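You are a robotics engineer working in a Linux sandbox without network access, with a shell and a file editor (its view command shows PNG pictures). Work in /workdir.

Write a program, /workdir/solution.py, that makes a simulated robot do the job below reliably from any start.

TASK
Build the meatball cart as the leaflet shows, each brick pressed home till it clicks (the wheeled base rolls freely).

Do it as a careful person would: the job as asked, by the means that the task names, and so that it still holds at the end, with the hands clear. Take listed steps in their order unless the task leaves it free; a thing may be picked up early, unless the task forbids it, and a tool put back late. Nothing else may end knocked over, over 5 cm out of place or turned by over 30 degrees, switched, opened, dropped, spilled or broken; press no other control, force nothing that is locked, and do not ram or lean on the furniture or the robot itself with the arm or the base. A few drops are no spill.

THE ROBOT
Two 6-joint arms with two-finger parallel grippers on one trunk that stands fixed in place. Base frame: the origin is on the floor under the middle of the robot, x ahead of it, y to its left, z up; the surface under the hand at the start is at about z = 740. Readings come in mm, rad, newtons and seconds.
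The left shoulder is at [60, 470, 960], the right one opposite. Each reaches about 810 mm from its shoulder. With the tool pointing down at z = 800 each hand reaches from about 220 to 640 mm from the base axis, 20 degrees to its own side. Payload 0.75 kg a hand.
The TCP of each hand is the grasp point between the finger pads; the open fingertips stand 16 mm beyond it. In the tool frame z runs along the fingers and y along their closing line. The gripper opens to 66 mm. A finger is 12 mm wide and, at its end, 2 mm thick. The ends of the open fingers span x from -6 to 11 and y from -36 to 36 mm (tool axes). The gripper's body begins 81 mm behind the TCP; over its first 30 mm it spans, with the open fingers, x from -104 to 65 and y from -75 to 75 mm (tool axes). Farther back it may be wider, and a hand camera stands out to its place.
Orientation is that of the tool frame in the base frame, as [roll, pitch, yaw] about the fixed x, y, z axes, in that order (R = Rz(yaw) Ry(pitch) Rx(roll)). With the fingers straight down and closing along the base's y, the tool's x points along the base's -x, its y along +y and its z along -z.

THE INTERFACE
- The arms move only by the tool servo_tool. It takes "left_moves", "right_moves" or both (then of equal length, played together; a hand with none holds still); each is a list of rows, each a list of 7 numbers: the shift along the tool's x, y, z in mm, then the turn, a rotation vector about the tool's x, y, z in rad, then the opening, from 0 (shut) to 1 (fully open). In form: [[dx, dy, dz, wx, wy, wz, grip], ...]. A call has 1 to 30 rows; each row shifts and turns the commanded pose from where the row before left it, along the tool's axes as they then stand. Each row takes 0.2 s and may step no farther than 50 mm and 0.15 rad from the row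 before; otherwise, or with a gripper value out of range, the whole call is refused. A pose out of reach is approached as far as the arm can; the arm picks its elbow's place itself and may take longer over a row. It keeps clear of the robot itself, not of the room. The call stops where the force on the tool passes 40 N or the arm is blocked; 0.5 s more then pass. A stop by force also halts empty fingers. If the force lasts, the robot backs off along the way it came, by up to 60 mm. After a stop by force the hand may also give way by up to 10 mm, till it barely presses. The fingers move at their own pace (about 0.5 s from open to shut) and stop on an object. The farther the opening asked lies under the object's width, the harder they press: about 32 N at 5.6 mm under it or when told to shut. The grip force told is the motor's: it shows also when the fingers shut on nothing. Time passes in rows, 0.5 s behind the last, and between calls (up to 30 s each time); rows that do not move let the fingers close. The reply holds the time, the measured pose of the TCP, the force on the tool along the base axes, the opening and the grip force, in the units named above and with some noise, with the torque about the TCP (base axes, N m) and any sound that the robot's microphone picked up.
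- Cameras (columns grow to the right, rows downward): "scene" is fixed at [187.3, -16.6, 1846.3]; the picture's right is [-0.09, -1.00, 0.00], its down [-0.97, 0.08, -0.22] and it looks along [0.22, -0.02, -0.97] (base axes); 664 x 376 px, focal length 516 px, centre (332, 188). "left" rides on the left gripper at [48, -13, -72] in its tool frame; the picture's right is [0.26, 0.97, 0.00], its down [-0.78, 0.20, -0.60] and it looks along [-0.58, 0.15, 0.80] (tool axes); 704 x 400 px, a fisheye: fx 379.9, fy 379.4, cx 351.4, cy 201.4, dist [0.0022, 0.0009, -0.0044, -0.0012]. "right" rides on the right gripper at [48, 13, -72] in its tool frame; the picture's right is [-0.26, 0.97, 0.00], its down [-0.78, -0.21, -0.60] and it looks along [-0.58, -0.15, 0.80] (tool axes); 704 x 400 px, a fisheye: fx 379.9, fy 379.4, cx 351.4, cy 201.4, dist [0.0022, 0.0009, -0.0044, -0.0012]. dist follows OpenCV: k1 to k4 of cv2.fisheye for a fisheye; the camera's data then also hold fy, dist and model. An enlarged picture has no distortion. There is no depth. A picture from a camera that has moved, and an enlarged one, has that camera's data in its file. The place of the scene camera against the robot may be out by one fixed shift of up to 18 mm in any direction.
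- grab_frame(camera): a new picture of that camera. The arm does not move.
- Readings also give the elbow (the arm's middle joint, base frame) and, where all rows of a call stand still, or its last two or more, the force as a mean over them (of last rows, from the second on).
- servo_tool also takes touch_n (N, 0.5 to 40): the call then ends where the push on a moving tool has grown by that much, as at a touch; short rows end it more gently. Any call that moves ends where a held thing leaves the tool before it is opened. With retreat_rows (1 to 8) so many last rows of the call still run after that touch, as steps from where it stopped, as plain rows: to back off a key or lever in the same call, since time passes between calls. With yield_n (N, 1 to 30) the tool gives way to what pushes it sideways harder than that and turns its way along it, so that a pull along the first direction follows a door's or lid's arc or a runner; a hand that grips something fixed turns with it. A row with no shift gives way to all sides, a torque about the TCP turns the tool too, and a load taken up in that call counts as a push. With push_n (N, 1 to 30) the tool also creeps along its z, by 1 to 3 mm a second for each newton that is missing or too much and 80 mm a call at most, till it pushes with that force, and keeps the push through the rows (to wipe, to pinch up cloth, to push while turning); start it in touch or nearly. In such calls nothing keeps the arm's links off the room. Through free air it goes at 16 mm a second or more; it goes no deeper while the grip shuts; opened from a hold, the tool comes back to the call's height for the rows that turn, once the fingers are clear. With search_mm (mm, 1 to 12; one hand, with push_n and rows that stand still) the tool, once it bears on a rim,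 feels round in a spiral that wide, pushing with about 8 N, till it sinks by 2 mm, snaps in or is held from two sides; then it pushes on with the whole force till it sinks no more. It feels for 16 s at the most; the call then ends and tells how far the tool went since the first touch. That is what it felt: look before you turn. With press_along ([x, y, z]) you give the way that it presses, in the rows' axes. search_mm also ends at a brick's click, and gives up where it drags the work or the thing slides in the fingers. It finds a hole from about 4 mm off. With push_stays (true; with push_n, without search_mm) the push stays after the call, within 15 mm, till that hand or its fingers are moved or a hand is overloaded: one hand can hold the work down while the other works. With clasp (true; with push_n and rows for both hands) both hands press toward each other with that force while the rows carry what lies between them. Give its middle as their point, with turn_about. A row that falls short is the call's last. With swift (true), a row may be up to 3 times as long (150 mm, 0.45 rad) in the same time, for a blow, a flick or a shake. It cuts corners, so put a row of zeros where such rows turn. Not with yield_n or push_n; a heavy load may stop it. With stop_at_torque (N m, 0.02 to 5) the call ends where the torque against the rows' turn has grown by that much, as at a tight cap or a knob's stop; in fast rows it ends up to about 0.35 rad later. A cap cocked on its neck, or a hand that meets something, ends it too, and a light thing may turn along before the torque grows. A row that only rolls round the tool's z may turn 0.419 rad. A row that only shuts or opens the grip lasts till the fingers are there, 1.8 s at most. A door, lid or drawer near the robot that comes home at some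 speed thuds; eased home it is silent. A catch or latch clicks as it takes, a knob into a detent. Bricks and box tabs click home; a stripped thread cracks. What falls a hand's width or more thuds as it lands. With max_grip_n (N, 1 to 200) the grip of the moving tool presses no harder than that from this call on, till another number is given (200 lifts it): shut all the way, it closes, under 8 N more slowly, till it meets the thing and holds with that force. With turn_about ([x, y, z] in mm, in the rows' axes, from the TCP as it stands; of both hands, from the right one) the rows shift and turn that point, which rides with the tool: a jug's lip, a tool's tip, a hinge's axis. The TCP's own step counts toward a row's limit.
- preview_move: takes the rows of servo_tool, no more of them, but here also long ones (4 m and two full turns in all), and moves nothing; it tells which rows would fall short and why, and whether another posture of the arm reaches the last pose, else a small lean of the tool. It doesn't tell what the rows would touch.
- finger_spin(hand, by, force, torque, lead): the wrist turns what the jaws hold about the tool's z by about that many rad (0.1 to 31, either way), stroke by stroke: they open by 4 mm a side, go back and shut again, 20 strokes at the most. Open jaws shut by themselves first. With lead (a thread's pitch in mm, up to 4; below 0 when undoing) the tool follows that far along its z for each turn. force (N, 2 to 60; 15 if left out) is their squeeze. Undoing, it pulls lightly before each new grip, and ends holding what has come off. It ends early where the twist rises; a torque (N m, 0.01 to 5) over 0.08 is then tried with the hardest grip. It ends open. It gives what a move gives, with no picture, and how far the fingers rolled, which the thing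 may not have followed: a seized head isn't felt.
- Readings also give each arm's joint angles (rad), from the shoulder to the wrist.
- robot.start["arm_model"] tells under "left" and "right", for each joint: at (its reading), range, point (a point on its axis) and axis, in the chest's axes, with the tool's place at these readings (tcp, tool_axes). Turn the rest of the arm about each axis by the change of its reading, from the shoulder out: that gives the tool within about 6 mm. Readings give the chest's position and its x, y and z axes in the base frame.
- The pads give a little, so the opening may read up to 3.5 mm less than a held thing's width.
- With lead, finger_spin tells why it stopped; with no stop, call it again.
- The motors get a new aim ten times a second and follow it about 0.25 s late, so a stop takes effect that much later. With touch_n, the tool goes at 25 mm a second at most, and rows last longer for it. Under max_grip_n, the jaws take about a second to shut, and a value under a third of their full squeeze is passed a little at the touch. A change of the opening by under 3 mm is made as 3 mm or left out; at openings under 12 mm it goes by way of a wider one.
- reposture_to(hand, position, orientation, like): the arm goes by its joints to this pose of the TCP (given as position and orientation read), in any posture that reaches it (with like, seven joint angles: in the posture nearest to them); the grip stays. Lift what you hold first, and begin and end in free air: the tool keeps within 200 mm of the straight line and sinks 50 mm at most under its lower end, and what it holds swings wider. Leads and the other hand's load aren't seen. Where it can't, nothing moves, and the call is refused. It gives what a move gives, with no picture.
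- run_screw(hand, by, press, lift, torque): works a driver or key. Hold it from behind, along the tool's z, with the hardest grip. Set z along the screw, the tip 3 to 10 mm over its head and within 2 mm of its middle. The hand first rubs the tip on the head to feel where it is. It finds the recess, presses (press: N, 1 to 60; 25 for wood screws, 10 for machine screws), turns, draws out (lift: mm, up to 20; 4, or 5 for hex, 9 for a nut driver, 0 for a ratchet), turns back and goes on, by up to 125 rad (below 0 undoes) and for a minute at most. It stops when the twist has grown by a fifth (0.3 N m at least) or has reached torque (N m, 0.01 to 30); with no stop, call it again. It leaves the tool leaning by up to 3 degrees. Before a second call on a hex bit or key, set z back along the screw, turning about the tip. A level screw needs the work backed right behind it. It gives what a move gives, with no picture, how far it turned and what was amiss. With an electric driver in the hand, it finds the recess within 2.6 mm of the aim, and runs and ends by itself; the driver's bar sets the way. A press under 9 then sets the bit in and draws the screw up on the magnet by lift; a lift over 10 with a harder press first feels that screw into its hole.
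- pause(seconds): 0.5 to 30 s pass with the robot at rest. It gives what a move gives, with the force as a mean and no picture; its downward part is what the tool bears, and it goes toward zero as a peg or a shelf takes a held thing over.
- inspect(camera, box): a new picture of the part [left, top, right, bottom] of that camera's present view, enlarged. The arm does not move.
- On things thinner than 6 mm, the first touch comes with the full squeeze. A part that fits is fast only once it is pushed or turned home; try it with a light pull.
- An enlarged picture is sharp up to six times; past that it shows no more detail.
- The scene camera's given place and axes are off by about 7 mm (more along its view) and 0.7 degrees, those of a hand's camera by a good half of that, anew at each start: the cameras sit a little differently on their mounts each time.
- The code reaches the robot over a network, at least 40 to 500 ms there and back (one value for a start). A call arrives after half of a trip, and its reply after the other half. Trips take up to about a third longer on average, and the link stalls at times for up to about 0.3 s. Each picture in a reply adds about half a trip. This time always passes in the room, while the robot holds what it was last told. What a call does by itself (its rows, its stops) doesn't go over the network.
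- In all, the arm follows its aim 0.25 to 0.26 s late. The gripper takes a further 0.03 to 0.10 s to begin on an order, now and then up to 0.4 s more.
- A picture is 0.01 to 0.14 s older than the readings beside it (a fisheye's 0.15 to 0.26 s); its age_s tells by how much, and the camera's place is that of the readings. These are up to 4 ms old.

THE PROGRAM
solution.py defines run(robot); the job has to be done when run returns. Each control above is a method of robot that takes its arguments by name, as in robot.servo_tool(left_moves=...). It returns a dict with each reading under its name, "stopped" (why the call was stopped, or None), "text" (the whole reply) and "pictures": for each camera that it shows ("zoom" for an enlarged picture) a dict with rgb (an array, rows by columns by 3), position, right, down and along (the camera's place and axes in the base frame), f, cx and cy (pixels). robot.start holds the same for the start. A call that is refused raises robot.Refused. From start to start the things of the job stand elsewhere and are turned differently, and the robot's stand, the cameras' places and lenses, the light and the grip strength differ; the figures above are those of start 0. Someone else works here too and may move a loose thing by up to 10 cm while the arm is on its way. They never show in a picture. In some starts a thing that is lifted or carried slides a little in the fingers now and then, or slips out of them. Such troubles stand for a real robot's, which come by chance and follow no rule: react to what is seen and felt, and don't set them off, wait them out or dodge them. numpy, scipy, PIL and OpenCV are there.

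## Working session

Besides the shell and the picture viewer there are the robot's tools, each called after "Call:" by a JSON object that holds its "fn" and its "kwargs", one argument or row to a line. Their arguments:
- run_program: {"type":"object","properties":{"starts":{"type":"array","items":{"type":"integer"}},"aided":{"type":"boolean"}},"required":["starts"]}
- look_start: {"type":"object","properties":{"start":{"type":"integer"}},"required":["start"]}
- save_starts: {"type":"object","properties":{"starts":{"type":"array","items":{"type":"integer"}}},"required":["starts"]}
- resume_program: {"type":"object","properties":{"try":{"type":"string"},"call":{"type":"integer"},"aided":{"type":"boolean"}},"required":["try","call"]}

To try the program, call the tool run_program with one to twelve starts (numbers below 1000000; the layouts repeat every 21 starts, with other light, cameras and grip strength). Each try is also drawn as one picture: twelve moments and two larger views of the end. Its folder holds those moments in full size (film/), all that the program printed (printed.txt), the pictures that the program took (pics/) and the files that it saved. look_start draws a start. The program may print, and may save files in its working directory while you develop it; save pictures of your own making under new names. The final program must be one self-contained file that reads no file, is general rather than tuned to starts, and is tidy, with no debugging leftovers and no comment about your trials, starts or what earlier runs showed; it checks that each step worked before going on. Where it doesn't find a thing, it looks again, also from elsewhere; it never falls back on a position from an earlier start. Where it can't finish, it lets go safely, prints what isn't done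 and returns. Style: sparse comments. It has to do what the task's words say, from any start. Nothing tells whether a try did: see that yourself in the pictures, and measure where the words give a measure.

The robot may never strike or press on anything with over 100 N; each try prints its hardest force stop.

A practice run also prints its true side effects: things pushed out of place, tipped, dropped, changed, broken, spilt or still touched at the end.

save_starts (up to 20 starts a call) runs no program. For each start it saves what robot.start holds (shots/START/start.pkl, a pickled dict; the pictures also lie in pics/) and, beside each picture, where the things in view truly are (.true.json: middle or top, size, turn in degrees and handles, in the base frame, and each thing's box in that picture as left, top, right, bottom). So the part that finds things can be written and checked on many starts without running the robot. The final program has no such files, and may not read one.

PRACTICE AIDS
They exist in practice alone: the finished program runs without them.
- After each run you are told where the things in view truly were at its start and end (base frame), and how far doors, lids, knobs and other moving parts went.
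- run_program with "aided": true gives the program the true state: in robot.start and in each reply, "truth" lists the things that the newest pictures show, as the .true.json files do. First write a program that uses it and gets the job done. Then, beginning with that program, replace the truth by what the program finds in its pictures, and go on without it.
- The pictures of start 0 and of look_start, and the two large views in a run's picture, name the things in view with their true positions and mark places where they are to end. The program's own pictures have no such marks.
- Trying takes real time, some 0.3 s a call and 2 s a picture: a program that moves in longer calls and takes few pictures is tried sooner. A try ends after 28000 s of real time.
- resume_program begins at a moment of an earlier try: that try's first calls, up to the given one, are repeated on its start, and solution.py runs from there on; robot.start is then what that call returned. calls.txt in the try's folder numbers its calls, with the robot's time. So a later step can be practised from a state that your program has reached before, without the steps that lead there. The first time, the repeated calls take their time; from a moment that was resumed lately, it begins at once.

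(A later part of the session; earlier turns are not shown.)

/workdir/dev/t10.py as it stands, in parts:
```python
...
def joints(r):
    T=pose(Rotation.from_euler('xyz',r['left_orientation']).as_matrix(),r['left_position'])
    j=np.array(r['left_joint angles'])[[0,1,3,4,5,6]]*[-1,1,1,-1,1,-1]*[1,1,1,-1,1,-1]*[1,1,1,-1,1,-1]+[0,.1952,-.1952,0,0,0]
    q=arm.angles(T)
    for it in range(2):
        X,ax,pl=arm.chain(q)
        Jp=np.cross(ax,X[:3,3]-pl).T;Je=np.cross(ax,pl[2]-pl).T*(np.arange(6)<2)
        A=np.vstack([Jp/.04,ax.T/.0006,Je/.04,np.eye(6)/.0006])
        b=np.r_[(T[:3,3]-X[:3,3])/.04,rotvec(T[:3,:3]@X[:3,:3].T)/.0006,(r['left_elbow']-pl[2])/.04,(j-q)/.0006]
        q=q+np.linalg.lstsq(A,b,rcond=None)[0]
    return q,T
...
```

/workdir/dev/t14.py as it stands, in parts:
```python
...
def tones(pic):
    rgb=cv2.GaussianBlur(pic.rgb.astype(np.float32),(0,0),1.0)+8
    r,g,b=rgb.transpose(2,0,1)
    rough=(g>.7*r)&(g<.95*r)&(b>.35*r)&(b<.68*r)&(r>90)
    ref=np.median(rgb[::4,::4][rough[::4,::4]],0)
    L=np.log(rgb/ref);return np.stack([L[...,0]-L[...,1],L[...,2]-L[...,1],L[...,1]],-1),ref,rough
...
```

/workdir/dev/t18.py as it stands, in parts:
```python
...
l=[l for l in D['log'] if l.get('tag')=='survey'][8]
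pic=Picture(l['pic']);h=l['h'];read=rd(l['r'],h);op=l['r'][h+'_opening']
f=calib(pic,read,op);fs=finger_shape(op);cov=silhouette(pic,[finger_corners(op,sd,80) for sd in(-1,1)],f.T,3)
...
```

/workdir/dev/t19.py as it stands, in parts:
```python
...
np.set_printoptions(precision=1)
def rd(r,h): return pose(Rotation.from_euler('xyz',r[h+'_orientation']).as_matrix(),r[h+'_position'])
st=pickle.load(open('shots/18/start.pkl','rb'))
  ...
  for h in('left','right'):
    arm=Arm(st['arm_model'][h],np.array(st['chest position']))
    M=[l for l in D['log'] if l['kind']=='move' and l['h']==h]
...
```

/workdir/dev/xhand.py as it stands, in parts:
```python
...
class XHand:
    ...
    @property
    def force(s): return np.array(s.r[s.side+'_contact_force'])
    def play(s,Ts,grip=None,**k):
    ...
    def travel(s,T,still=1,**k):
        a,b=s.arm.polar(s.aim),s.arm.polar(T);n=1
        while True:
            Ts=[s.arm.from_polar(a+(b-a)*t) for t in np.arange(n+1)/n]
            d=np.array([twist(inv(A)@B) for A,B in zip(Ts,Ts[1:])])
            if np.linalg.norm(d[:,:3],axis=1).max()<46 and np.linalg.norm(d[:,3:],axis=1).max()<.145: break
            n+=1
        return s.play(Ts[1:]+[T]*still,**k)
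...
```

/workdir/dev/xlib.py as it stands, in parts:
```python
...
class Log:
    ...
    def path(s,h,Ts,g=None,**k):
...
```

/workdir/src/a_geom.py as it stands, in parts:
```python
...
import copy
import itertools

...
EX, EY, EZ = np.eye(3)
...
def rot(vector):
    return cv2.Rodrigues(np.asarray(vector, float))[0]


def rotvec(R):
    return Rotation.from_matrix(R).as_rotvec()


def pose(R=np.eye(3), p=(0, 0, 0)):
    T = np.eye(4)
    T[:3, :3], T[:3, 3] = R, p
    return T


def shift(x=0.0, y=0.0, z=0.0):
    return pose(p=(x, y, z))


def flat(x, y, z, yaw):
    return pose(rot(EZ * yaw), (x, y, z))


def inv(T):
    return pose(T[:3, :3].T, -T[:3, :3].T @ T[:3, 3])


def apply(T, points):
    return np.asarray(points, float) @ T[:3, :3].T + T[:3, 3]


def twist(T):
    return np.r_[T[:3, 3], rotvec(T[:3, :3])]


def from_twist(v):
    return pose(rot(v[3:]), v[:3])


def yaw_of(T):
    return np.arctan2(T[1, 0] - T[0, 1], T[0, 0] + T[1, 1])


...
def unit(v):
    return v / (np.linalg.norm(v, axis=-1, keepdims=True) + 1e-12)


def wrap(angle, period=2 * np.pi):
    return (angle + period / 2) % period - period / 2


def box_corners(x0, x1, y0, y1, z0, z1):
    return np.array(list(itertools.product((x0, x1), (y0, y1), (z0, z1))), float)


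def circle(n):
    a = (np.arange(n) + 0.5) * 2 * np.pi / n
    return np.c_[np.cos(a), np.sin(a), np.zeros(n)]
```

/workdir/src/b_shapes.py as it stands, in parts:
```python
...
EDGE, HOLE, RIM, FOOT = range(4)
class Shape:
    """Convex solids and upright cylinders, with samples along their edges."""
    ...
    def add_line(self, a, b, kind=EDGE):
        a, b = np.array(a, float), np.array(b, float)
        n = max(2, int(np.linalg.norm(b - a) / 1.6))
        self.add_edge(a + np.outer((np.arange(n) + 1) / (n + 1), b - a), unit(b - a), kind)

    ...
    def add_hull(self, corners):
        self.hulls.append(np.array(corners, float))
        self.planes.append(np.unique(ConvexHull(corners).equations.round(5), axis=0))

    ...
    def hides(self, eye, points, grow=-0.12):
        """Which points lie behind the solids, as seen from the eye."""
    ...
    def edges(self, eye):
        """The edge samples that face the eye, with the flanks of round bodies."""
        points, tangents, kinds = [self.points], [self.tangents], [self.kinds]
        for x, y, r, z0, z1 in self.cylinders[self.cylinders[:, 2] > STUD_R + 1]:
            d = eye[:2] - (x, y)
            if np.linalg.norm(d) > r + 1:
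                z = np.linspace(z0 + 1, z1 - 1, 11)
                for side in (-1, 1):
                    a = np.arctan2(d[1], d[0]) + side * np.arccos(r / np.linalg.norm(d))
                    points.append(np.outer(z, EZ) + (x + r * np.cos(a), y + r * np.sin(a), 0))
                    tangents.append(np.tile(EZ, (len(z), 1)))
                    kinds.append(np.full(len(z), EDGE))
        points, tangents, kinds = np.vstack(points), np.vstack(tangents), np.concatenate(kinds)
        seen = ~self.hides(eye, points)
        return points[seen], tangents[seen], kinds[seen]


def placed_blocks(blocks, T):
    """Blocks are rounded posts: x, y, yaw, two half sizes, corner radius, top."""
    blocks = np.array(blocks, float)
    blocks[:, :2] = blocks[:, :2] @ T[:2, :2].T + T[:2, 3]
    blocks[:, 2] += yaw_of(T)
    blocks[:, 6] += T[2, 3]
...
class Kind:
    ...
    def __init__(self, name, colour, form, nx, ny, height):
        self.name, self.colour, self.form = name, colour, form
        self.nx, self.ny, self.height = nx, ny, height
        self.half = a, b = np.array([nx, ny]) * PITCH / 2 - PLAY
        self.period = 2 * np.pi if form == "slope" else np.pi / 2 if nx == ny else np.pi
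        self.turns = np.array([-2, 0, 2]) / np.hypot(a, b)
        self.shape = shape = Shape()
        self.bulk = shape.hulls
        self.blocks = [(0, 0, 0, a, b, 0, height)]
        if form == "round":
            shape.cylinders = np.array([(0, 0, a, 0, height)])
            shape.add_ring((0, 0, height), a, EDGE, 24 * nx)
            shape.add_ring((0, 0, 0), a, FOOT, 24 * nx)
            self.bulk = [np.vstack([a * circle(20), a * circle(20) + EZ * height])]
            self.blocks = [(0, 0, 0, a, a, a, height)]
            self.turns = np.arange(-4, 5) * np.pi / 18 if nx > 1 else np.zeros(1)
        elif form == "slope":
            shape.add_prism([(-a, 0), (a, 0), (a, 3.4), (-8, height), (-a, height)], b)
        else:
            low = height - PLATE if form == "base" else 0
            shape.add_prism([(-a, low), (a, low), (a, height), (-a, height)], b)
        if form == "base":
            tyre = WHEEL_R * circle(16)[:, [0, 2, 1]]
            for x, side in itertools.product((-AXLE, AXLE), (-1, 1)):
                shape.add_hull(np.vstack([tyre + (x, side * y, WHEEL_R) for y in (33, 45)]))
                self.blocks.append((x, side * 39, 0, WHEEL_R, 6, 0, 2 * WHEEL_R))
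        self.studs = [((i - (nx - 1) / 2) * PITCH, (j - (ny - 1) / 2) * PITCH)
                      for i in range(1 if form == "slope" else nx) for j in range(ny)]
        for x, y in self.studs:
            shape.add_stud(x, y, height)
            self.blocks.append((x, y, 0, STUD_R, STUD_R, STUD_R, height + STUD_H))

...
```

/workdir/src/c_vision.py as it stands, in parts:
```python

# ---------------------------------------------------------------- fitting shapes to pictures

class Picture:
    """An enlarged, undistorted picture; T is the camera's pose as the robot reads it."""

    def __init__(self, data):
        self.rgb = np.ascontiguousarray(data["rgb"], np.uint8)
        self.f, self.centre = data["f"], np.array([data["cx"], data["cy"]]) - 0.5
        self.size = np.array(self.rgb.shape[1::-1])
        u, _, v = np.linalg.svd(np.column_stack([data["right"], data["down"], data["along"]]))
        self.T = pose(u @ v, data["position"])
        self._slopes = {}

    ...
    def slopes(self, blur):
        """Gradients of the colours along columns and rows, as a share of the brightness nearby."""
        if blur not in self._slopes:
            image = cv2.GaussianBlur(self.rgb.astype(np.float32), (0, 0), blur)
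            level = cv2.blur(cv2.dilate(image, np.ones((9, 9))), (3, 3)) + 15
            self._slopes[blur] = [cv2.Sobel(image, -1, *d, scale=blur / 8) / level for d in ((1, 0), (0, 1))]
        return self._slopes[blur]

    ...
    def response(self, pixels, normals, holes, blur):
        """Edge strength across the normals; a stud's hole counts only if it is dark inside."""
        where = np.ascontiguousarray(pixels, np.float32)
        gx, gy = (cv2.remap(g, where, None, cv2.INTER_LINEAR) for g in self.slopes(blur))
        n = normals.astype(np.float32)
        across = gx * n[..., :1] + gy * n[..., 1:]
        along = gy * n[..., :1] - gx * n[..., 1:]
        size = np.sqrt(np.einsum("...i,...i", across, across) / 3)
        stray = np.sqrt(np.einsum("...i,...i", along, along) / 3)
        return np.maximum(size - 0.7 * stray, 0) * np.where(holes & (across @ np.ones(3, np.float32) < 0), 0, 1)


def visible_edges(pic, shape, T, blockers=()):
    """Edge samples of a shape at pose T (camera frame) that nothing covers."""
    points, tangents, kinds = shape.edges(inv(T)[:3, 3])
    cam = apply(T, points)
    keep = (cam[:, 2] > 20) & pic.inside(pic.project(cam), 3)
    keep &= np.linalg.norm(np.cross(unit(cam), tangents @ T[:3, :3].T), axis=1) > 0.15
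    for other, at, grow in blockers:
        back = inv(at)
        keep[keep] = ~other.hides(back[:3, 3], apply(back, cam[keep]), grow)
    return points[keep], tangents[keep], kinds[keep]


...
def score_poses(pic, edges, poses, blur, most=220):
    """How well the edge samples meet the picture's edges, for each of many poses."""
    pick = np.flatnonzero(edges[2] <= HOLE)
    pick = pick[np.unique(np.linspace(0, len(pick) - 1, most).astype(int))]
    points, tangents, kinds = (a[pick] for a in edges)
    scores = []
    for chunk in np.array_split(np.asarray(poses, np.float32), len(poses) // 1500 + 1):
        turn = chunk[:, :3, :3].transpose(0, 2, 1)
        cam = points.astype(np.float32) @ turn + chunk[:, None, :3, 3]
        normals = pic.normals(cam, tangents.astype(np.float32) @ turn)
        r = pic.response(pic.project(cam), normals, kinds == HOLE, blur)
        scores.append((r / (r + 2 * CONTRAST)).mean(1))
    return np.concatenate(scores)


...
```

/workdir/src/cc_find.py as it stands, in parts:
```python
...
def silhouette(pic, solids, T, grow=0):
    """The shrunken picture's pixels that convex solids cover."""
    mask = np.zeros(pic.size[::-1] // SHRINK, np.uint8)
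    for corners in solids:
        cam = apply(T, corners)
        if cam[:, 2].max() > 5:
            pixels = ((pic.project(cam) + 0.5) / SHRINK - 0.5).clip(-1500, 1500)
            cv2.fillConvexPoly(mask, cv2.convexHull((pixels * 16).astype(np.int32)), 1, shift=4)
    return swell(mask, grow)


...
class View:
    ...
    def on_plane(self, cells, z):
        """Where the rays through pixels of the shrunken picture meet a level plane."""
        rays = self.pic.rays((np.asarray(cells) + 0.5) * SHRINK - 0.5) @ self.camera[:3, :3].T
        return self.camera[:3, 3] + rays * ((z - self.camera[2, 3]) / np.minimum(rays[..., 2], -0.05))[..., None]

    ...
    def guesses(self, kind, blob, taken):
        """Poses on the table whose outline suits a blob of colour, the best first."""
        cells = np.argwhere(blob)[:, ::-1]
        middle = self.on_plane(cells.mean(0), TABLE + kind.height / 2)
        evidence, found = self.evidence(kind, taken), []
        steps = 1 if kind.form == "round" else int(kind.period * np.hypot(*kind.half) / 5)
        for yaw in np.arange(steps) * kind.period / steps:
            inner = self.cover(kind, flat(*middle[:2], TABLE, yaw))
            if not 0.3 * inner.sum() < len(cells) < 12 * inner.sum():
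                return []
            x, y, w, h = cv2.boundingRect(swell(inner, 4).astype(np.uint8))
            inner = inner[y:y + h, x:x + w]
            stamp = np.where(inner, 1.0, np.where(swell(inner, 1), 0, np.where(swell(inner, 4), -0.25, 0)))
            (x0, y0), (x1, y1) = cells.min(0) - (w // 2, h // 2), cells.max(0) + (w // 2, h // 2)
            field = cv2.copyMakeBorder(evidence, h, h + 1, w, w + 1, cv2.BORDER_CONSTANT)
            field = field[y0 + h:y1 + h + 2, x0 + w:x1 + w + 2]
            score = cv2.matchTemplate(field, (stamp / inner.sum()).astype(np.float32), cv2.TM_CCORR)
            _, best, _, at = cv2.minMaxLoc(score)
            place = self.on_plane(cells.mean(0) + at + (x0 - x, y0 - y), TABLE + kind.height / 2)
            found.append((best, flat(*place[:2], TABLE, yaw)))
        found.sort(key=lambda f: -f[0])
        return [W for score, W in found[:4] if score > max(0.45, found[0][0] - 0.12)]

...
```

```bash
cd /workdir/src; mv a_geom.py 1_geom.py; mv b_shapes.py 2_shapes.py; mv c_vision.py 3_vision.py; mv cc_find.py 4_find.py; mv d_arm.py 5_arm.py
cat >> 1_geom.py <<'E'


def gap_between(A, B):
    """The shift and the turn from pose A to pose B, in the base's axes."""
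    return np.r_[B[:3, 3] - A[:3, 3], rotvec(B[:3, :3] @ A[:3, :3].T)]


def between(A, B, t):
    gap = gap_between(A, B) * t
    return pose(rot(gap[3:]) @ A[:3, :3], A[:3, 3] + gap[:3])


def apart(A, B):
    return np.hypot(*(A[:2, 3] - B[:2, 3]))


def both_axes(R):
    return np.kron(np.eye(2), R)
E
cat > 3_vision.py <<'E'


# ---------------------------------------------------------------- fitting shapes to pictures

WEIGHT = np.array([1.0, 1.0, 0.35, 0.35])
CONTRAST = 0.022


class Picture:
    """An enlarged, undistorted picture; T is the camera's pose as the robot reads it."""

    def __init__(self, data):
        self.rgb = np.ascontiguousarray(data["rgb"], np.uint8)
        self.f, self.centre = data["f"], np.array([data["cx"], data["cy"]]) - 0.5
        self.size = np.array(self.rgb.shape[1::-1])
        u, _, v = np.linalg.svd(np.column_stack([data["right"], data["down"], data["along"]]))
        self.T = pose(u @ v, data["position"])
        self.gradients = {}

    def project(self, points):
        return points[..., :2] / np.maximum(points[..., 2:], 1.0) * self.f + self.centre

    def rays(self, pixels):
        xy = (np.asarray(pixels, float) - self.centre) / self.f
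        return np.concatenate([xy, np.ones_like(xy[..., :1])], -1)

    def inside(self, pixels, margin=0):
        return ((pixels > margin) & (pixels < self.size - 1 - margin)).all(-1)

    def slopes(self, blur):
        """Gradients of the colours along columns and rows, as a share of the brightness nearby."""
        if blur not in self.gradients:
            image = cv2.GaussianBlur(self.rgb.astype(np.float32), (0, 0), blur)
            level = cv2.blur(cv2.dilate(image, np.ones((9, 9))), (3, 3)) + 15
            self.gradients[blur] = [cv2.Sobel(image, -1, *d, scale=blur / 8) / level for d in ((1, 0), (0, 1))]
        return self.gradients[blur]

    def response(self, pixels, normals, holes, blur):
        """Edge strength across the normals; a stud's hole counts only if it is dark inside."""
        where = np.ascontiguousarray(pixels, np.float32)
        gx, gy = (cv2.remap(g, where, None, cv2.INTER_LINEAR) for g in self.slopes(blur))
        n = normals.astype(np.float32)
        across = gx * n[..., :1] + gy * n[..., 1:]
        along = gy * n[..., :1] - gx * n[..., 1:]
        size = np.sqrt(np.einsum("...i,...i", across, across) / 3)
        stray = np.sqrt(np.einsum("...i,...i", along, along) / 3)
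        return np.maximum(size - 0.7 * stray, 0) * np.where(holes & (across @ np.ones(3, np.float32) < 0), 0, 1)


def edge_normals(points, tangents):
    d = tangents[..., :2] * points[..., 2:] - points[..., :2] * tangents[..., 2:]
    return unit(np.stack([-d[..., 1], d[..., 0]], -1))


def visible_edges(pic, shape, T, blockers=()):
    """Edge samples of a shape at pose T (camera frame) that nothing covers."""
    points, tangents, kinds = shape.edges(inv(T)[:3, 3])
    cam = apply(T, points)
    keep = (cam[:, 2] > 20) & pic.inside(pic.project(cam), 3)
    keep &= np.linalg.norm(np.cross(unit(cam), tangents @ T[:3, :3].T), axis=1) > 0.15
    for other, at in blockers:
        back = inv(at)
        keep[keep] = ~other.hides(back[:3, 3], apply(back, cam[keep]), 0.6)
    return points[keep], tangents[keep], kinds[keep]


def score_poses(pic, edges, poses, blur):
    """How well the edge samples meet the picture's edges, for each of many poses."""
    pick = np.flatnonzero(edges[2] <= HOLE)
    pick = pick[np.unique(np.linspace(0, len(pick) - 1, 130).astype(int))]
    points, tangents, kinds = (a[pick] for a in edges)
    scores = []
    for chunk in np.array_split(np.asarray(poses, np.float32), len(poses) // 1500 + 1):
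        turn = chunk[:, :3, :3].transpose(0, 2, 1)
        cam = points.astype(np.float32) @ turn + chunk[:, None, :3, 3]
        r = pic.response(pic.project(cam), edge_normals(cam, tangents.astype(np.float32) @ turn), kinds == HOLE, blur)
        scores.append((r / (r + 2 * CONTRAST)).mean(1))
    return np.concatenate(scores)


class Fit:
    """A pose in the camera's frame, the share and number of edge samples that it meets, and its covariance."""

    def __init__(self, T, support=0.0, count=0, samples=0, cover=np.eye(6) * 1e4):
        self.T, self.support, self.count, self.samples, self.cover = T, support, count, samples, cover


def refine(pic, shape, T, blockers, prior, doubt):
    """Moves the shape onto the edges nearby. doubt is the covariance of the prior pose, in the shape's axes."""
    stiff = np.linalg.inv(doubt)
    for reach in (2.0, 1.3, 0.8, 0.5):
        if reach in (2.0, 0.8):
            points, tangents, kinds = visible_edges(pic, shape, T, blockers)
        if len(points) < 12:
            return Fit(T)
        cam = apply(T, points)
        scale = pic.f / np.median(cam[:, 2])
        width = max(2.5, reach * scale)
        steps = np.linspace(-width, width, 2 * int(min(width * 1.5, 14)) + 1)
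        pixels, normals = pic.project(cam), edge_normals(cam, tangents @ T[:3, :3].T)
        r = pic.response(pixels[:, None] + normals[:, None] * steps[:, None], normals[:, None],
                         (kinds == HOLE)[:, None], 1.6 if width > 8 else 1.0)
        low, mid, high = r[:, :-2], r[:, 1:-1], r[:, 2:]
        strength = np.where((mid > low) & (mid >= high), mid ** 2 / (mid ** 2 + CONTRAST ** 2), 0)
        peak = ((high - low) / (4 * mid - 2 * low - 2 * high + 1e-9)).clip(-1, 1)
        offsets = steps[1:-1] + (steps[1] - steps[0]) * peak
        rank = strength * np.sqrt(mid)
        rows = np.arange(len(points))
        for soft in (0.7, 0.5, 0.35, 0.25):
            tolerance = max(0.8, soft * width)
            cam = apply(T, points)
            miss = offsets - ((pic.project(cam) - pixels) * normals).sum(1)[:, None]
            best = (rank / (1 + (miss / tolerance) ** 2)).argmax(1)
            miss, sure = miss[rows, best], strength[rows, best]
            weight = WEIGHT[kinds] * sure / (1 + (miss / tolerance) ** 2) ** 2 / 4
            lever = np.c_[normals, -(normals * cam[:, :2]).sum(1) / cam[:, 2]] * (pic.f / cam[:, 2:]) @ T[:3, :3]
            A = np.c_[lever, np.cross(points, lever)]
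            H = A.T @ (A * weight[:, None]) + stiff
            T = T @ from_twist(np.linalg.solve(H, A.T @ (weight * miss) - stiff @ twist(inv(prior) @ T)))
    main = kinds <= HOLE
    met = (sure * (np.abs(miss) < max(1.0, 0.25 * scale)))[main].sum()
    refine.detail = points, kinds, miss, sure, lever  # dbg
    return Fit(T, met / max(main.sum(), 1), met, len(points), np.linalg.inv(H))


def pose_grid(shifts, turns):
    poses = np.array([pose(rot(turn)) for turn in turns])[:, None].repeat(len(shifts), 1)
    poses[..., :3, 3] = shifts
    return poses.reshape(-1, 4, 4)


def search(pic, shape, T, poses, blockers, doubt, tries=2):
    """Refines the best few of many poses near T."""
    edges = visible_edges(pic, shape, T, blockers)
    if (edges[2] <= HOLE).sum() < 20:
        return Fit(T)
    scores = score_poses(pic, edges, poses, 3.0 if pic.f / np.linalg.norm(T[:3, 3]) > 2.6 else 1.6)
    fits = []
    for _ in range(tries):
        start = poses[scores.argmax()]
        fits.append(refine(pic, shape, start, blockers, start, doubt))
        scores[np.linalg.norm((poses - start)[:, :3, [0, 3]] * (15, 1), axis=(1, 2)) < 3] = 0
    return max(fits, key=lambda fit: fit.support)


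def spread(*sigmas):
    return np.diag(np.square(sigmas, dtype=float))
E
cat > 4_find.py <<'E'


# ---------------------------------------------------------------- finding parts on the table

TABLE = 740.0
SHRINK = 2

# Ranges of log(R/G), log(B/G) and log G, taken against the table's wood.
COLOURS = {
    "wood": ((-0.13, 0.24), (-0.24, 0.17), (-1.1, 0.4)),
    "yellow": ((-0.08, 0.42), (-9, -0.26), (-1.4, 0.6)),
    "green": ((-9, -0.17), (-9, 0.1), (-1.4, 0.7)),
    "orange": ((0.26, 1.15), (-9, 0.05), (-1.5, 0.4)),
    "red": ((0.3, 9), (-0.3, 0.8), (-3.5, 0.2)),
    "brown": ((0.05, 0.9), (-0.5, 0.5), (-3.5, -0.7)),
    "blue": ((-9, -0.05), (0.68, 9), (-3.5, 0.5)),
    "white": ((-0.42, 0.02), (0.17, 0.75), (-0.55, 9)),
    "grey": ((-0.42, 0.02), (0.17, 0.75), (-1.4, 0.3)),
    "dark": ((-0.42, 0.1), (0.1, 0.8), (-9, -0.4)),
}


def swell(mask, by):
    disc = cv2.getStructuringElement(cv2.MORPH_ELLIPSE, (2 * abs(by) + 1,) * 2)
    return (cv2.dilate if by > 0 else cv2.erode)(mask.astype(np.uint8), disc) > 0


def blobs(mask):
    count, labels = cv2.connectedComponents(mask.astype(np.uint8))
    return (labels == n for n in range(1, count))


def share(mask, within):
    return mask[within].mean() if within.any() else 0.0


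def silhouette(pic, solids, T):
    """The shrunken picture's pixels that convex solids cover."""
    mask = np.zeros(pic.size[::-1] // SHRINK, np.uint8)
    for corners in solids:
        cam = apply(T, corners)
        if cam[:, 2].min() > -20 and cam[:, 2].max() > 20:
            pixels = ((pic.project(cam) + 0.5) / SHRINK - 0.5).clip(-1500, 1500)
            cv2.fillConvexPoly(mask, cv2.convexHull((pixels * 16).astype(np.int32)), 1, shift=4)
    return mask > 0


class View:
    """A picture sorted into colours, with its camera's true pose; slack is the doubt about that, in rad."""

    def __init__(self, pic, camera, slack, blockers):
        self.pic, self.camera, self.slack, self.blockers = pic, camera, slack, blockers
        self.covered = np.zeros(pic.size[::-1] // SHRINK, bool)
        for shape, T in blockers:
            self.covered |= swell(silhouette(pic, shape.solids(), T), 3)
        self.taken = np.zeros_like(self.covered)
        rgb = cv2.resize(pic.rgb, pic.size // SHRINK, interpolation=cv2.INTER_AREA).astype(np.float32) + 8
        r, g, b = rgb.transpose(2, 0, 1)
        rough = (g > 0.72 * r) & (g < 0.95 * r) & (b > 0.35 * r) & (b < 0.68 * r) & (r > 110)
        logs = np.log(rgb / (np.median(rgb[rough], 0) if rough.mean() > 0.03 else (200, 160, 104)))
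        self.tones = np.stack([logs[..., 0] - logs[..., 1], logs[..., 2] - logs[..., 1], logs[..., 1]], -1)
        self.colour = {name: ~self.covered & (cv2.inRange(self.tones, *np.array(box, float).T.copy()) > 0)
                       for name, box in COLOURS.items()}
        self.colour["any"] = ~self.covered & ~self.colour["wood"]
        busy = cv2.blur(np.abs(logs[..., 1] - cv2.GaussianBlur(logs[..., 1], (0, 0), 1.5)), (5, 5))
        self.wood = self.colour["wood"] & (busy < 0.045)

    def on_plane(self, cells, z):
        """Where the rays through pixels of the shrunken picture meet a level plane."""
        rays = self.pic.rays((np.asarray(cells) + 0.5) * SHRINK - 0.5) @ self.camera[:3, :3].T
        return self.camera[:3, 3] + rays * ((z - self.camera[2, 3]) / np.minimum(rays[..., 2], -0.05))[..., None]

    def ground(self):
        return self.on_plane(np.indices(self.covered.shape)[::-1].transpose(1, 2, 0), TABLE)

    def cover(self, kind, W):
        return silhouette(self.pic, kind.bulk, inv(self.camera) @ W)

    def guesses(self, kind, blob, taken):
        """Poses on the table whose outline suits a blob of colour, the best first."""
        cells = np.argwhere(blob)[:, ::-1]
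        middle = self.on_plane(cells.mean(0), TABLE + kind.height / 2)
        evidence = np.where(self.covered | taken, 0, np.where(self.wood, -0.7, self.colour[kind.colour]))
        evidence, found = evidence.astype(np.float32), []
        steps = 1 if kind.form == "round" else int(kind.period * np.hypot(*kind.half) / 5)
        for yaw in np.arange(steps) * kind.period / steps:
            inner = self.cover(kind, flat(*middle[:2], TABLE, yaw))
            if not 0.3 * inner.sum() < len(cells) < 12 * inner.sum():
                return []
            x, y, w, h = cv2.boundingRect(swell(inner, 4).astype(np.uint8))
            inner = inner[y:y + h, x:x + w]
            stamp = np.where(inner, 1.0, np.where(swell(inner, 1), 0, np.where(swell(inner, 4), -0.25, 0)))
            (x0, y0), (x1, y1) = cells.min(0) - (w // 2, h // 2), cells.max(0) + (w // 2, h // 2)
            field = cv2.copyMakeBorder(evidence, h, h + 1, w, w + 1, cv2.BORDER_CONSTANT)
            field = field[y0 + h:y1 + h + 2, x0 + w:x1 + w + 2]
            score = cv2.matchTemplate(field, (stamp / inner.sum()).astype(np.float32), cv2.TM_CCORR)
            _, best, _, at = cv2.minMaxLoc(score)
            place = self.on_plane(cells.mean(0) + at + (x0 - x, y0 - y), TABLE + kind.height / 2)
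            found.append((best, flat(*place[:2], TABLE, yaw)))
        found.sort(key=lambda f: -f[0])
        return [W for score, W in found[:4] if score > max(0.45, found[0][0] - 0.12)]

    def fit(self, kind, W, span, turns, taken, tries=1):
        """Searches round a pose on the table for a part's edges, and judges the fit by its colours too."""
        T = inv(self.camera) @ W
        towards = inv(T)[:3, 3] - EZ * kind.height
        grid = np.arange(-span, span + 0.1, 1.5)
        depths = (-self.slack, 0, self.slack) if self.slack > 0.015 else (0,)
        poses = T @ pose_grid([(x, y, 0) + towards * z for x in grid for y in grid for z in depths], np.outer(turns, EZ))
        lift = np.linalg.norm(towards) * self.slack + 0.5
        fit = search(self.pic, kind.shape, T, poses, self.blockers, spread(9, 9, lift, self.slack, self.slack, 0.15), tries)
        fit.kind, fit.pose, fit.mask = kind, self.camera @ fit.T, silhouette(self.pic, kind.bulk, fit.T)
        clear = ~self.covered & ~taken
        inside, ring = swell(fit.mask, -1) & clear, swell(fit.mask, 5) & ~swell(fit.mask, 2) & clear
        fit.share = fit.samples / max(len(kind.shape.edges(inv(fit.T)[:3, 3])[0]), 1)
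        fit.quality = (fit.support * min(1, 0.3 + fit.share) * min(1, 0.4 + share(self.colour[kind.colour], inside))
                       * min(1, 1.3 - share(self.colour[kind.colour], ring))
                       * np.exp(-((fit.pose[2, 3] - TABLE) / (3 * lift + 8)) ** 2))
        if kind.colour in ("white", "grey") and inside.any():
            light = np.tanh(5 * np.percentile(self.tones[inside, 2], 70))
            fit.quality *= 0.85 + 0.15 * (light if kind.colour == "white" else -light)
        return fit

    def detect(self, kinds):
        """The parts that stand upright on the table, apart from those already taken."""
        found = []
        for colour in dict.fromkeys(kind.colour for kind in kinds):
            for blob in blobs(swell(swell(swell(self.colour[colour] & ~self.taken, 1), -3), 2)):
                near = swell(blob, 6) & ~swell(blob, 2) & ~self.covered
                taken = self.taken
                while (blob & ~taken).sum() > 40 and share(self.colour["wood"], near) > 0.25:
                    fits = [self.fit(kind, W, 3.0, kind.turns, taken) for kind in kinds if kind.colour == colour
                            for W in self.guesses(kind, blob & ~taken, taken)]
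                    fits = [fit for fit in fits if fit.quality > 0.42 and (fit.mask & blob & ~taken).sum() > 30]
                    if not fits:
                        break
                    found += fits
                    taken = taken | swell(max(fits, key=merit).mask, 2)
        kept = []
        for fit in sorted(found, key=merit, reverse=True):
            fit.votes = {}
            first = next((other for other in kept if share(other.mask, fit.mask) > 0.4), fit)
            if first is fit:
                kept.append(fit)
            if share(fit.mask, first.mask) > 0.6:
                first.votes.setdefault(fit.kind, fit.quality ** 2)
        return kept


def merit(fit):
    return fit.quality * fit.count ** 0.25
E
python3 - <<'E'
p='/workdir/src/2_shapes.py';s=open(p).read()
s=s.replace('''        return points[seen], tangents[seen], kinds[seen]


def placed''','''        return points[seen], tangents[seen], kinds[seen]

    def solids(self):
        ring = circle(20)
        return self.hulls + [np.vstack([ring * r + (x, y, z) for z in (z0, z1)]) for x, y, r, z0, z1 in self.cylinders]


def placed''')
s=s.replace('''        self.bulk = shape.hulls
''','').replace('''            self.bulk = [np.vstack([a * circle(20), a * circle(20) + EZ * height])]
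''','').replace('''        self.studs = [(''','''        self.bulk = shape.solids()
        self.studs = [(''')
open(p,'w').write(s)
E
cat > 5_arm.py <<'E'


# ---------------------------------------------------------------- the arms

OPEN = 66.0
TIPS = shift(4.5, 0, 14.5)
DOWN = rot(EY * np.pi)
REACH, STRETCH = 576.0, 598.0

# What the readings may be off by: the arm's stand, its joints, its tool, and what changes with the posture.
ERRORS = np.array([3, 3, 3, 0.004, 0.004, 0.001, 0.015, 0.015, 0.02, 0.05, 0.05, 0.05,
                   2, 2, 2, 0.008, 0.008, 0.008, 0.6, 0.6, 0.8, 0.002, 0.002, 0.002])


def finger_outline(opening, side, depth, across=2):
    """Points round a finger at some depth behind its tip, in the frame of the fingertips."""
    return [(x, side * (opening / 2 + y), -depth) for x in np.linspace(5 + 0.183 * depth, -5 - 0.371 * depth, across)
            for y in (0.102 * depth, 1.7 + 0.4625 * depth)]


def finger_shape(opening):
    shape = Shape()
    for side in (-1, 1):
        c = np.array(finger_outline(opening, side, 0) + finger_outline(opening, side, 76))
        shape.add_hull(c)
        for a, b, part in ((0, 2, 1), (0, 2, 1), (2, 6, 0.52), (1, 5, 0.28)):
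            shape.add_line(c[a], c[a] + (c[b] - c[a]) * part)
    return shape


@functools.cache
def hand_points(opening):
    """Points on the fingers and on the gripper's rail, camera and housing."""
    points = [p for side in (-1, 1) for depth in (0, 2, 4, 7, 10, 14, 18, 23, 28, 34, 42, 52, 64, 76)
              for p in finger_outline(opening, side, depth, 4)]
    for x0, x1, y, z0, z1 in ((-35, 26, opening / 2 + 30, -66, -85), (-42, 26, 76, -96, -135),
                              (38, 62, 28, -82, -116), (-126, -42, 26, -110, -162)):
        grid = [np.linspace(a, b, int((b - a) / 20) + 2) for a, b in ((x0, x1), (-y, y))]
        points += [*itertools.product(*grid, [z0]), *box_corners(x0, x1, -y, y, z1, z1)[::2]]
    return np.array(points)


class Arm:
    """Kinematics in six angles: azimuth, shoulder, elbow, forearm roll, wrist pitch, tool roll."""

    def __init__(self, model, chest):
        shoulder, elbow, wrist = (np.array(model["point"][i]) for i in (1, 3, 5))
        self.shoulder = shoulder + chest
        self.lengths = [np.linalg.norm(b - a) for a, b in
                        ((shoulder, elbow), (elbow, wrist), (wrist, np.array(model["tcp"])))]
        self.correct(np.zeros(len(ERRORS)))

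    def correct(self, errors):
        self.errors = errors
        self.stand = shift(*self.shoulder) @ from_twist(errors[:6]) @ shift(*-self.shoulder)
        self.tool = TIPS @ from_twist(errors[12:18] + errors[18:])

    def chain(self, q):
        """The tool's pose, and each joint's axis and place."""
        R, p, axes, places = np.eye(3), self.shoulder, [], []
        for angle, axis, length in zip(q, (EZ, EY, EY, EZ, EY, EZ), (0, *self.lengths[:2], 0, self.lengths[2], 0)):
            axes.append(R @ axis)
            places.append(p)
            R = R @ rot(axis * angle)
            p = p + R[:, 2] * length
        return pose(R, p), np.array(axes), np.array(places)

    def wrist(self, T):
        return T[:3, 3] - self.lengths[2] * T[:3, 2] - self.shoulder

    def angles(self, T):
        w, (a, b, _) = self.wrist(T), self.lengths
        bend = np.arccos(np.clip((w @ w - a * a - b * b) / (2 * a * b), -1, 1))
        lean = np.arctan2(np.hypot(w[0], w[1]), w[2]) - np.arctan2(b * np.sin(bend), a + b * np.cos(bend))
        azimuth = np.arctan2(w[1], w[0])
        M = (rot(EZ * azimuth) @ rot(EY * (lean + bend))).T @ T[:3, :3]
        return np.array([azimuth, lean, bend, np.arctan2(M[1, 2], M[0, 2]),
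                         np.arccos(np.clip(M[2, 2], -1, 1)), np.arctan2(M[2, 1], -M[2, 0])])

    def tips(self, q):
        """Where the fingertips truly are at these readings."""
        return self.stand @ self.chain(q + self.errors[6:12])[0] @ self.tool

    def joints(self, X):
        return self.angles(inv(self.stand) @ X @ inv(self.tool)) - self.errors[6:12]

    def levers(self, q, point):
        """How a point that rides on the hand shifts and turns with each of the errors."""
        T, axes, places = self.chain(q + self.errors[6:12])
        tips = T @ self.tool

        def turns(about, through):
            return np.c_[np.cross(about, point - through), about]

        def free(R, origin):
            return np.vstack([np.c_[R.T, np.zeros((3, 3))], turns(R.T, origin)])

        tool = free(tips[:3, :3], tips[:3, 3])
        return np.vstack([free(np.eye(3), self.shoulder), turns(axes, places), tool, tool]).T

    def extent(self, X):
        return np.linalg.norm(self.wrist(inv(self.stand) @ X @ inv(self.tool)))

    def reaches(self, X, reach=REACH):
        if not 165 < self.extent(X) < reach:
            return False
        q = self.joints(X)
        return abs(q[0]) < 1.9 and q[1] < 1.36 and abs(q[3]) < 1.4 and 0.25 < q[4] < 2.1 and abs(q[5]) < 2.9

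    def polar(self, X):
        """Azimuth, radius and height of the fingertips, their tilt and their roll: for smooth travel."""
        d = X[:3, 3] - self.shoulder
        azimuth = np.arctan2(d[1], d[0])
        R = rot(-EZ * azimuth) @ X[:3, :3]
        tilt = unit(np.cross(-EZ, R[:, 2])) * np.arccos(np.clip(-R[2, 2], -1, 1))
        roll = self.joints(X)[5]
        roll += wrap(yaw_of((rot(tilt) @ DOWN).T @ R) - roll)
        return np.array([azimuth, np.hypot(d[0], d[1]), X[2, 3], tilt[0], tilt[1], roll])

    def from_polar(self, v):
        turn = rot(EZ * v[0])
        return pose(turn @ rot((v[3], v[4], 0)) @ DOWN @ rot(EZ * v[5]), self.shoulder * (1, 1, 0) + turn @ (v[1], 0, v[2]))
E
sed -i 's/^import itertools/import functools\nimport itertools/' 1_geom.py
cat > 6_hand.py <<'E'


# ---------------------------------------------------------------- moving a hand

# How far the aim of each joint leads its reading at rest, and by how much friction widens that.
SAG = np.array([0, -19, -4, 0, -2, 0]) * 1e-3
FRICTION = np.array([4, 13, 7, 5, 7, 6]) * 1e-3
# How far the aims of shoulder and elbow have to lead for each N mm of load.
GIVE = np.array([0, 1 / 230, 1 / 200, 0, 0, 0]) * 1e-3
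JOINTS = np.arange(6)


class Trouble(Exception):
    """Something went otherwise than planned; the step is taken up again."""


def rows_needed(A, B, step, turn):
    gap = gap_between(A, B)
    return max(np.linalg.norm(gap[:3]) / step, np.linalg.norm(gap[3:]) / turn)


def eased(curve, step):
    """Poses along a curve that start and end gently, at most step mm apart."""
    probes = [curve(t) for t in np.linspace(0, 1, 7)]
    n = int(np.ceil(6 * max(rows_needed(A, B, step, 0.13) for A, B in zip(probes, probes[1:])))) + 2
    pace = np.minimum(np.minimum(np.arange(n) + 1.5, np.arange(n)[::-1] + 0.6), 2.4)
    return [curve(t) for t in np.cumsum(pace) / pace.sum()]


class Hand:
    def __init__(self, robot, side):
        self.robot, self.side, self.reply = robot, side, robot.start
        self.outward = 1 if side == "left" else -1
        self.arm = Arm(robot.start["arm_model"][side], np.array(robot.start["chest position"]))
        self.leads = np.array([SAG - FRICTION, SAG + FRICTION])
        self.aim, self.grip, self.adrift = self.q, self.opening, True
        self.mounts = []
        self.fingers = None  # the fingertips in the camera's frame
        self.load, self.hold = None, None  # the kind of part held, and its pose in the fingertips' frame

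    @property
    def read(self):
        turn = Rotation.from_euler("xyz", self.reply[self.side + "_orientation"])
        return pose(turn.as_matrix(), self.reply[self.side + "_position"])

    @property
    def q(self):
        return self.arm.angles(self.read)

    @property
    def tips(self):
        return self.arm.tips(self.q)

    @property
    def opening(self):
        return self.reply[self.side + "_opening"]

    @property
    def force(self):
        return np.array(self.reply[self.side + "_contact_force"])

    def play(self, aims):
        """Sends the hand through joint aims, one row each where the rows allow it."""
        rows, here = [], self.arm.chain(self.aim)[0]
        for aim in aims:
            n = int(rows_needed(here, self.arm.chain(aim)[0], 48, 0.143)) + 1
            for q in np.linspace(self.aim, aim, n + 1)[1:]:
                there = self.arm.chain(q)[0]
                rows.append([*twist(inv(here) @ there).tolist(), float(np.clip(self.grip / OPEN, 0, 1))])
                here = there
            self.aim = aim
        for first in range(0, len(rows), 30):
            self.reply = self.robot.servo_tool(**{self.side + "_moves": rows[first:first + 30]})
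            if self.reply["stopped"]:
                self.aim, self.adrift = self.q, True
                raise Trouble(self.reply["stopped"])

    def anchor(self):
        """Makes the commanded pose known again; needs free air."""
        T = self.arm.chain(self.q + SAG)[0]
        self.reply = self.robot.reposture_to(
            hand=self.side, position=T[:3, 3].tolist(), like=list(self.reply[self.side + "_joint angles"]),
            orientation=Rotation.from_matrix(T[:3, :3]).as_euler("xyz").tolist())
        self.aim, self.adrift = self.arm.angles(T), False

    def follow(self, path, still=0):
        """Takes the fingertips through poses, each joint's aim leading it by what its friction takes."""
        qs = np.array([self.q] + [self.arm.joints(X) for X in path])
        lead, aims, run = (self.aim - qs[0]).clip(*self.leads), [], np.zeros(6)
        for q, change in zip(qs[1:], np.diff(qs, axis=0)):
            run = np.where(run * change < 0, 0, run) + change
            lead = np.where(np.abs(run) > 0.002, self.leads[(run > 0).astype(int), JOINTS], lead)
            aims.append(q + lead)
        self.play(aims + aims[-1:] * still)
        trace("lead", self.side, self.q, run, lead, self.aim - self.q, gap_between(self.tips, path[-1]), still)  # dbg
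        learned = (np.abs(run) > 0.02) * 0.4 * (self.aim - self.q - lead).clip(-0.008, 0.008)
        self.leads[(run > 0).astype(int), JOINTS] += learned * (not self.adrift)
        self.leads = np.sort(self.leads, axis=0)

    def glide(self, X, step=12.0, still=0):
        start = self.tips
        self.follow(eased(lambda t: between(start, X, t), step), still)

    def creep(self, X, across, height=0.8, at=np.eye(4), size=15.0, tries=22):
        """Brings a frame on the hand, of this size, to within so many mm of where the fingertips' pose X puts it."""
        weight = np.array([1, 1, 0.5, 25, 25, max(size, 25)])
        for n in range(tries):
            miss = gap_between(self.tips @ at, X @ at)
            if (np.hypot(*miss[:2]) < across and abs(miss[2]) < height and abs(miss[5]) * size < across
                    and np.hypot(*miss[3:5]) < 0.012 + 0.01 * across):
                trace("crept", self.side, n, miss, across)  # dbg
                return True
            J = self.arm.levers(self.q, (self.tips @ at)[:3, 3])[:, 6:12] * weight[:, None]
            step = np.linalg.solve(J.T @ J + np.eye(6) * 15 ** 2, J.T @ (miss * weight))
            slack = self.leads[(step > 0).astype(int), JOINTS] - (self.aim - self.q)
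            needed = (slack * step > 0) & (np.abs(step) * np.linalg.norm(J, axis=0) > 0.6 * across)
            self.play([self.aim + 0.7 * step + 0.4 * slack * needed])
        trace("crept", self.side, tries, miss, across)  # dbg
        return False

    def bear_down(self, newtons):
        """Adds to the downward push, in such a way that the soft arm does not drift sideways."""
        lever = self.arm.levers(self.q, self.tips[:3, 3])[2, 6:12]
        self.play([self.aim - lever * GIVE * newtons])

    def set_grip(self, opening):
        self.grip = opening
        self.play([self.aim])

    def picture(self):
        pic = Picture(self.robot.inspect(camera=self.side, box=[150, 0, 550, 400])["pictures"]["zoom"])
        self.mounts.append(twist(inv(self.read) @ pic.T))
        pic.q = self.arm.angles(pic.T @ inv(from_twist(np.median(self.mounts, 0))))
        pic.opening = self.opening
        pic.call = trace("call")  # dbg
        return pic

    def find_fingers(self, pics):
        """Learns from the fingers' outline how the camera sits on the hand."""
        shape, grid = finger_shape(pics[0].opening), np.arange(-13.5, 13.6, 1.5)
        shape.planes = []
        told = inv(from_twist(np.median(self.mounts, 0))) @ TIPS
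        poses, doubt = told @ pose_grid(list(itertools.product(grid, repeat=3)), [EZ * 0]), spread(9, 9, 9, *[0.01] * 3)
        best = max((search(pic, shape, told, poses, (), doubt, 4) for pic in pics[:3]), key=lambda fit: fit.support)
        fits = [refine(pic, shape, best.T, (), told, doubt) for pic in pics]
        fits = sorted(fits, key=lambda fit: -fit.support)[:4]
        self.fingers = told @ from_twist(np.mean([twist(inv(told) @ fit.T) for fit in fits], 0))
        note("fingers", self.side, [round(f.support, 2) for f in fits], twist(inv(told) @ self.fingers)[:3], np.std([f.T[:3, 3] for f in fits], 0))  # dbg

    def blockers(self, pic):
        held = [(self.load.shape, self.fingers @ self.hold)] if self.load else []
        return [(finger_shape(pic.opening), self.fingers)] + held

    def outline(self, opening=None):
        """Points on the hand and its load, in the fingertips' frame."""
        points = hand_points(round(self.opening if opening is None else opening, 1))
        return np.vstack([points, apply(self.hold, self.load.shape.points[::3])]) if self.load else points
E
```

```text
(no output)
```

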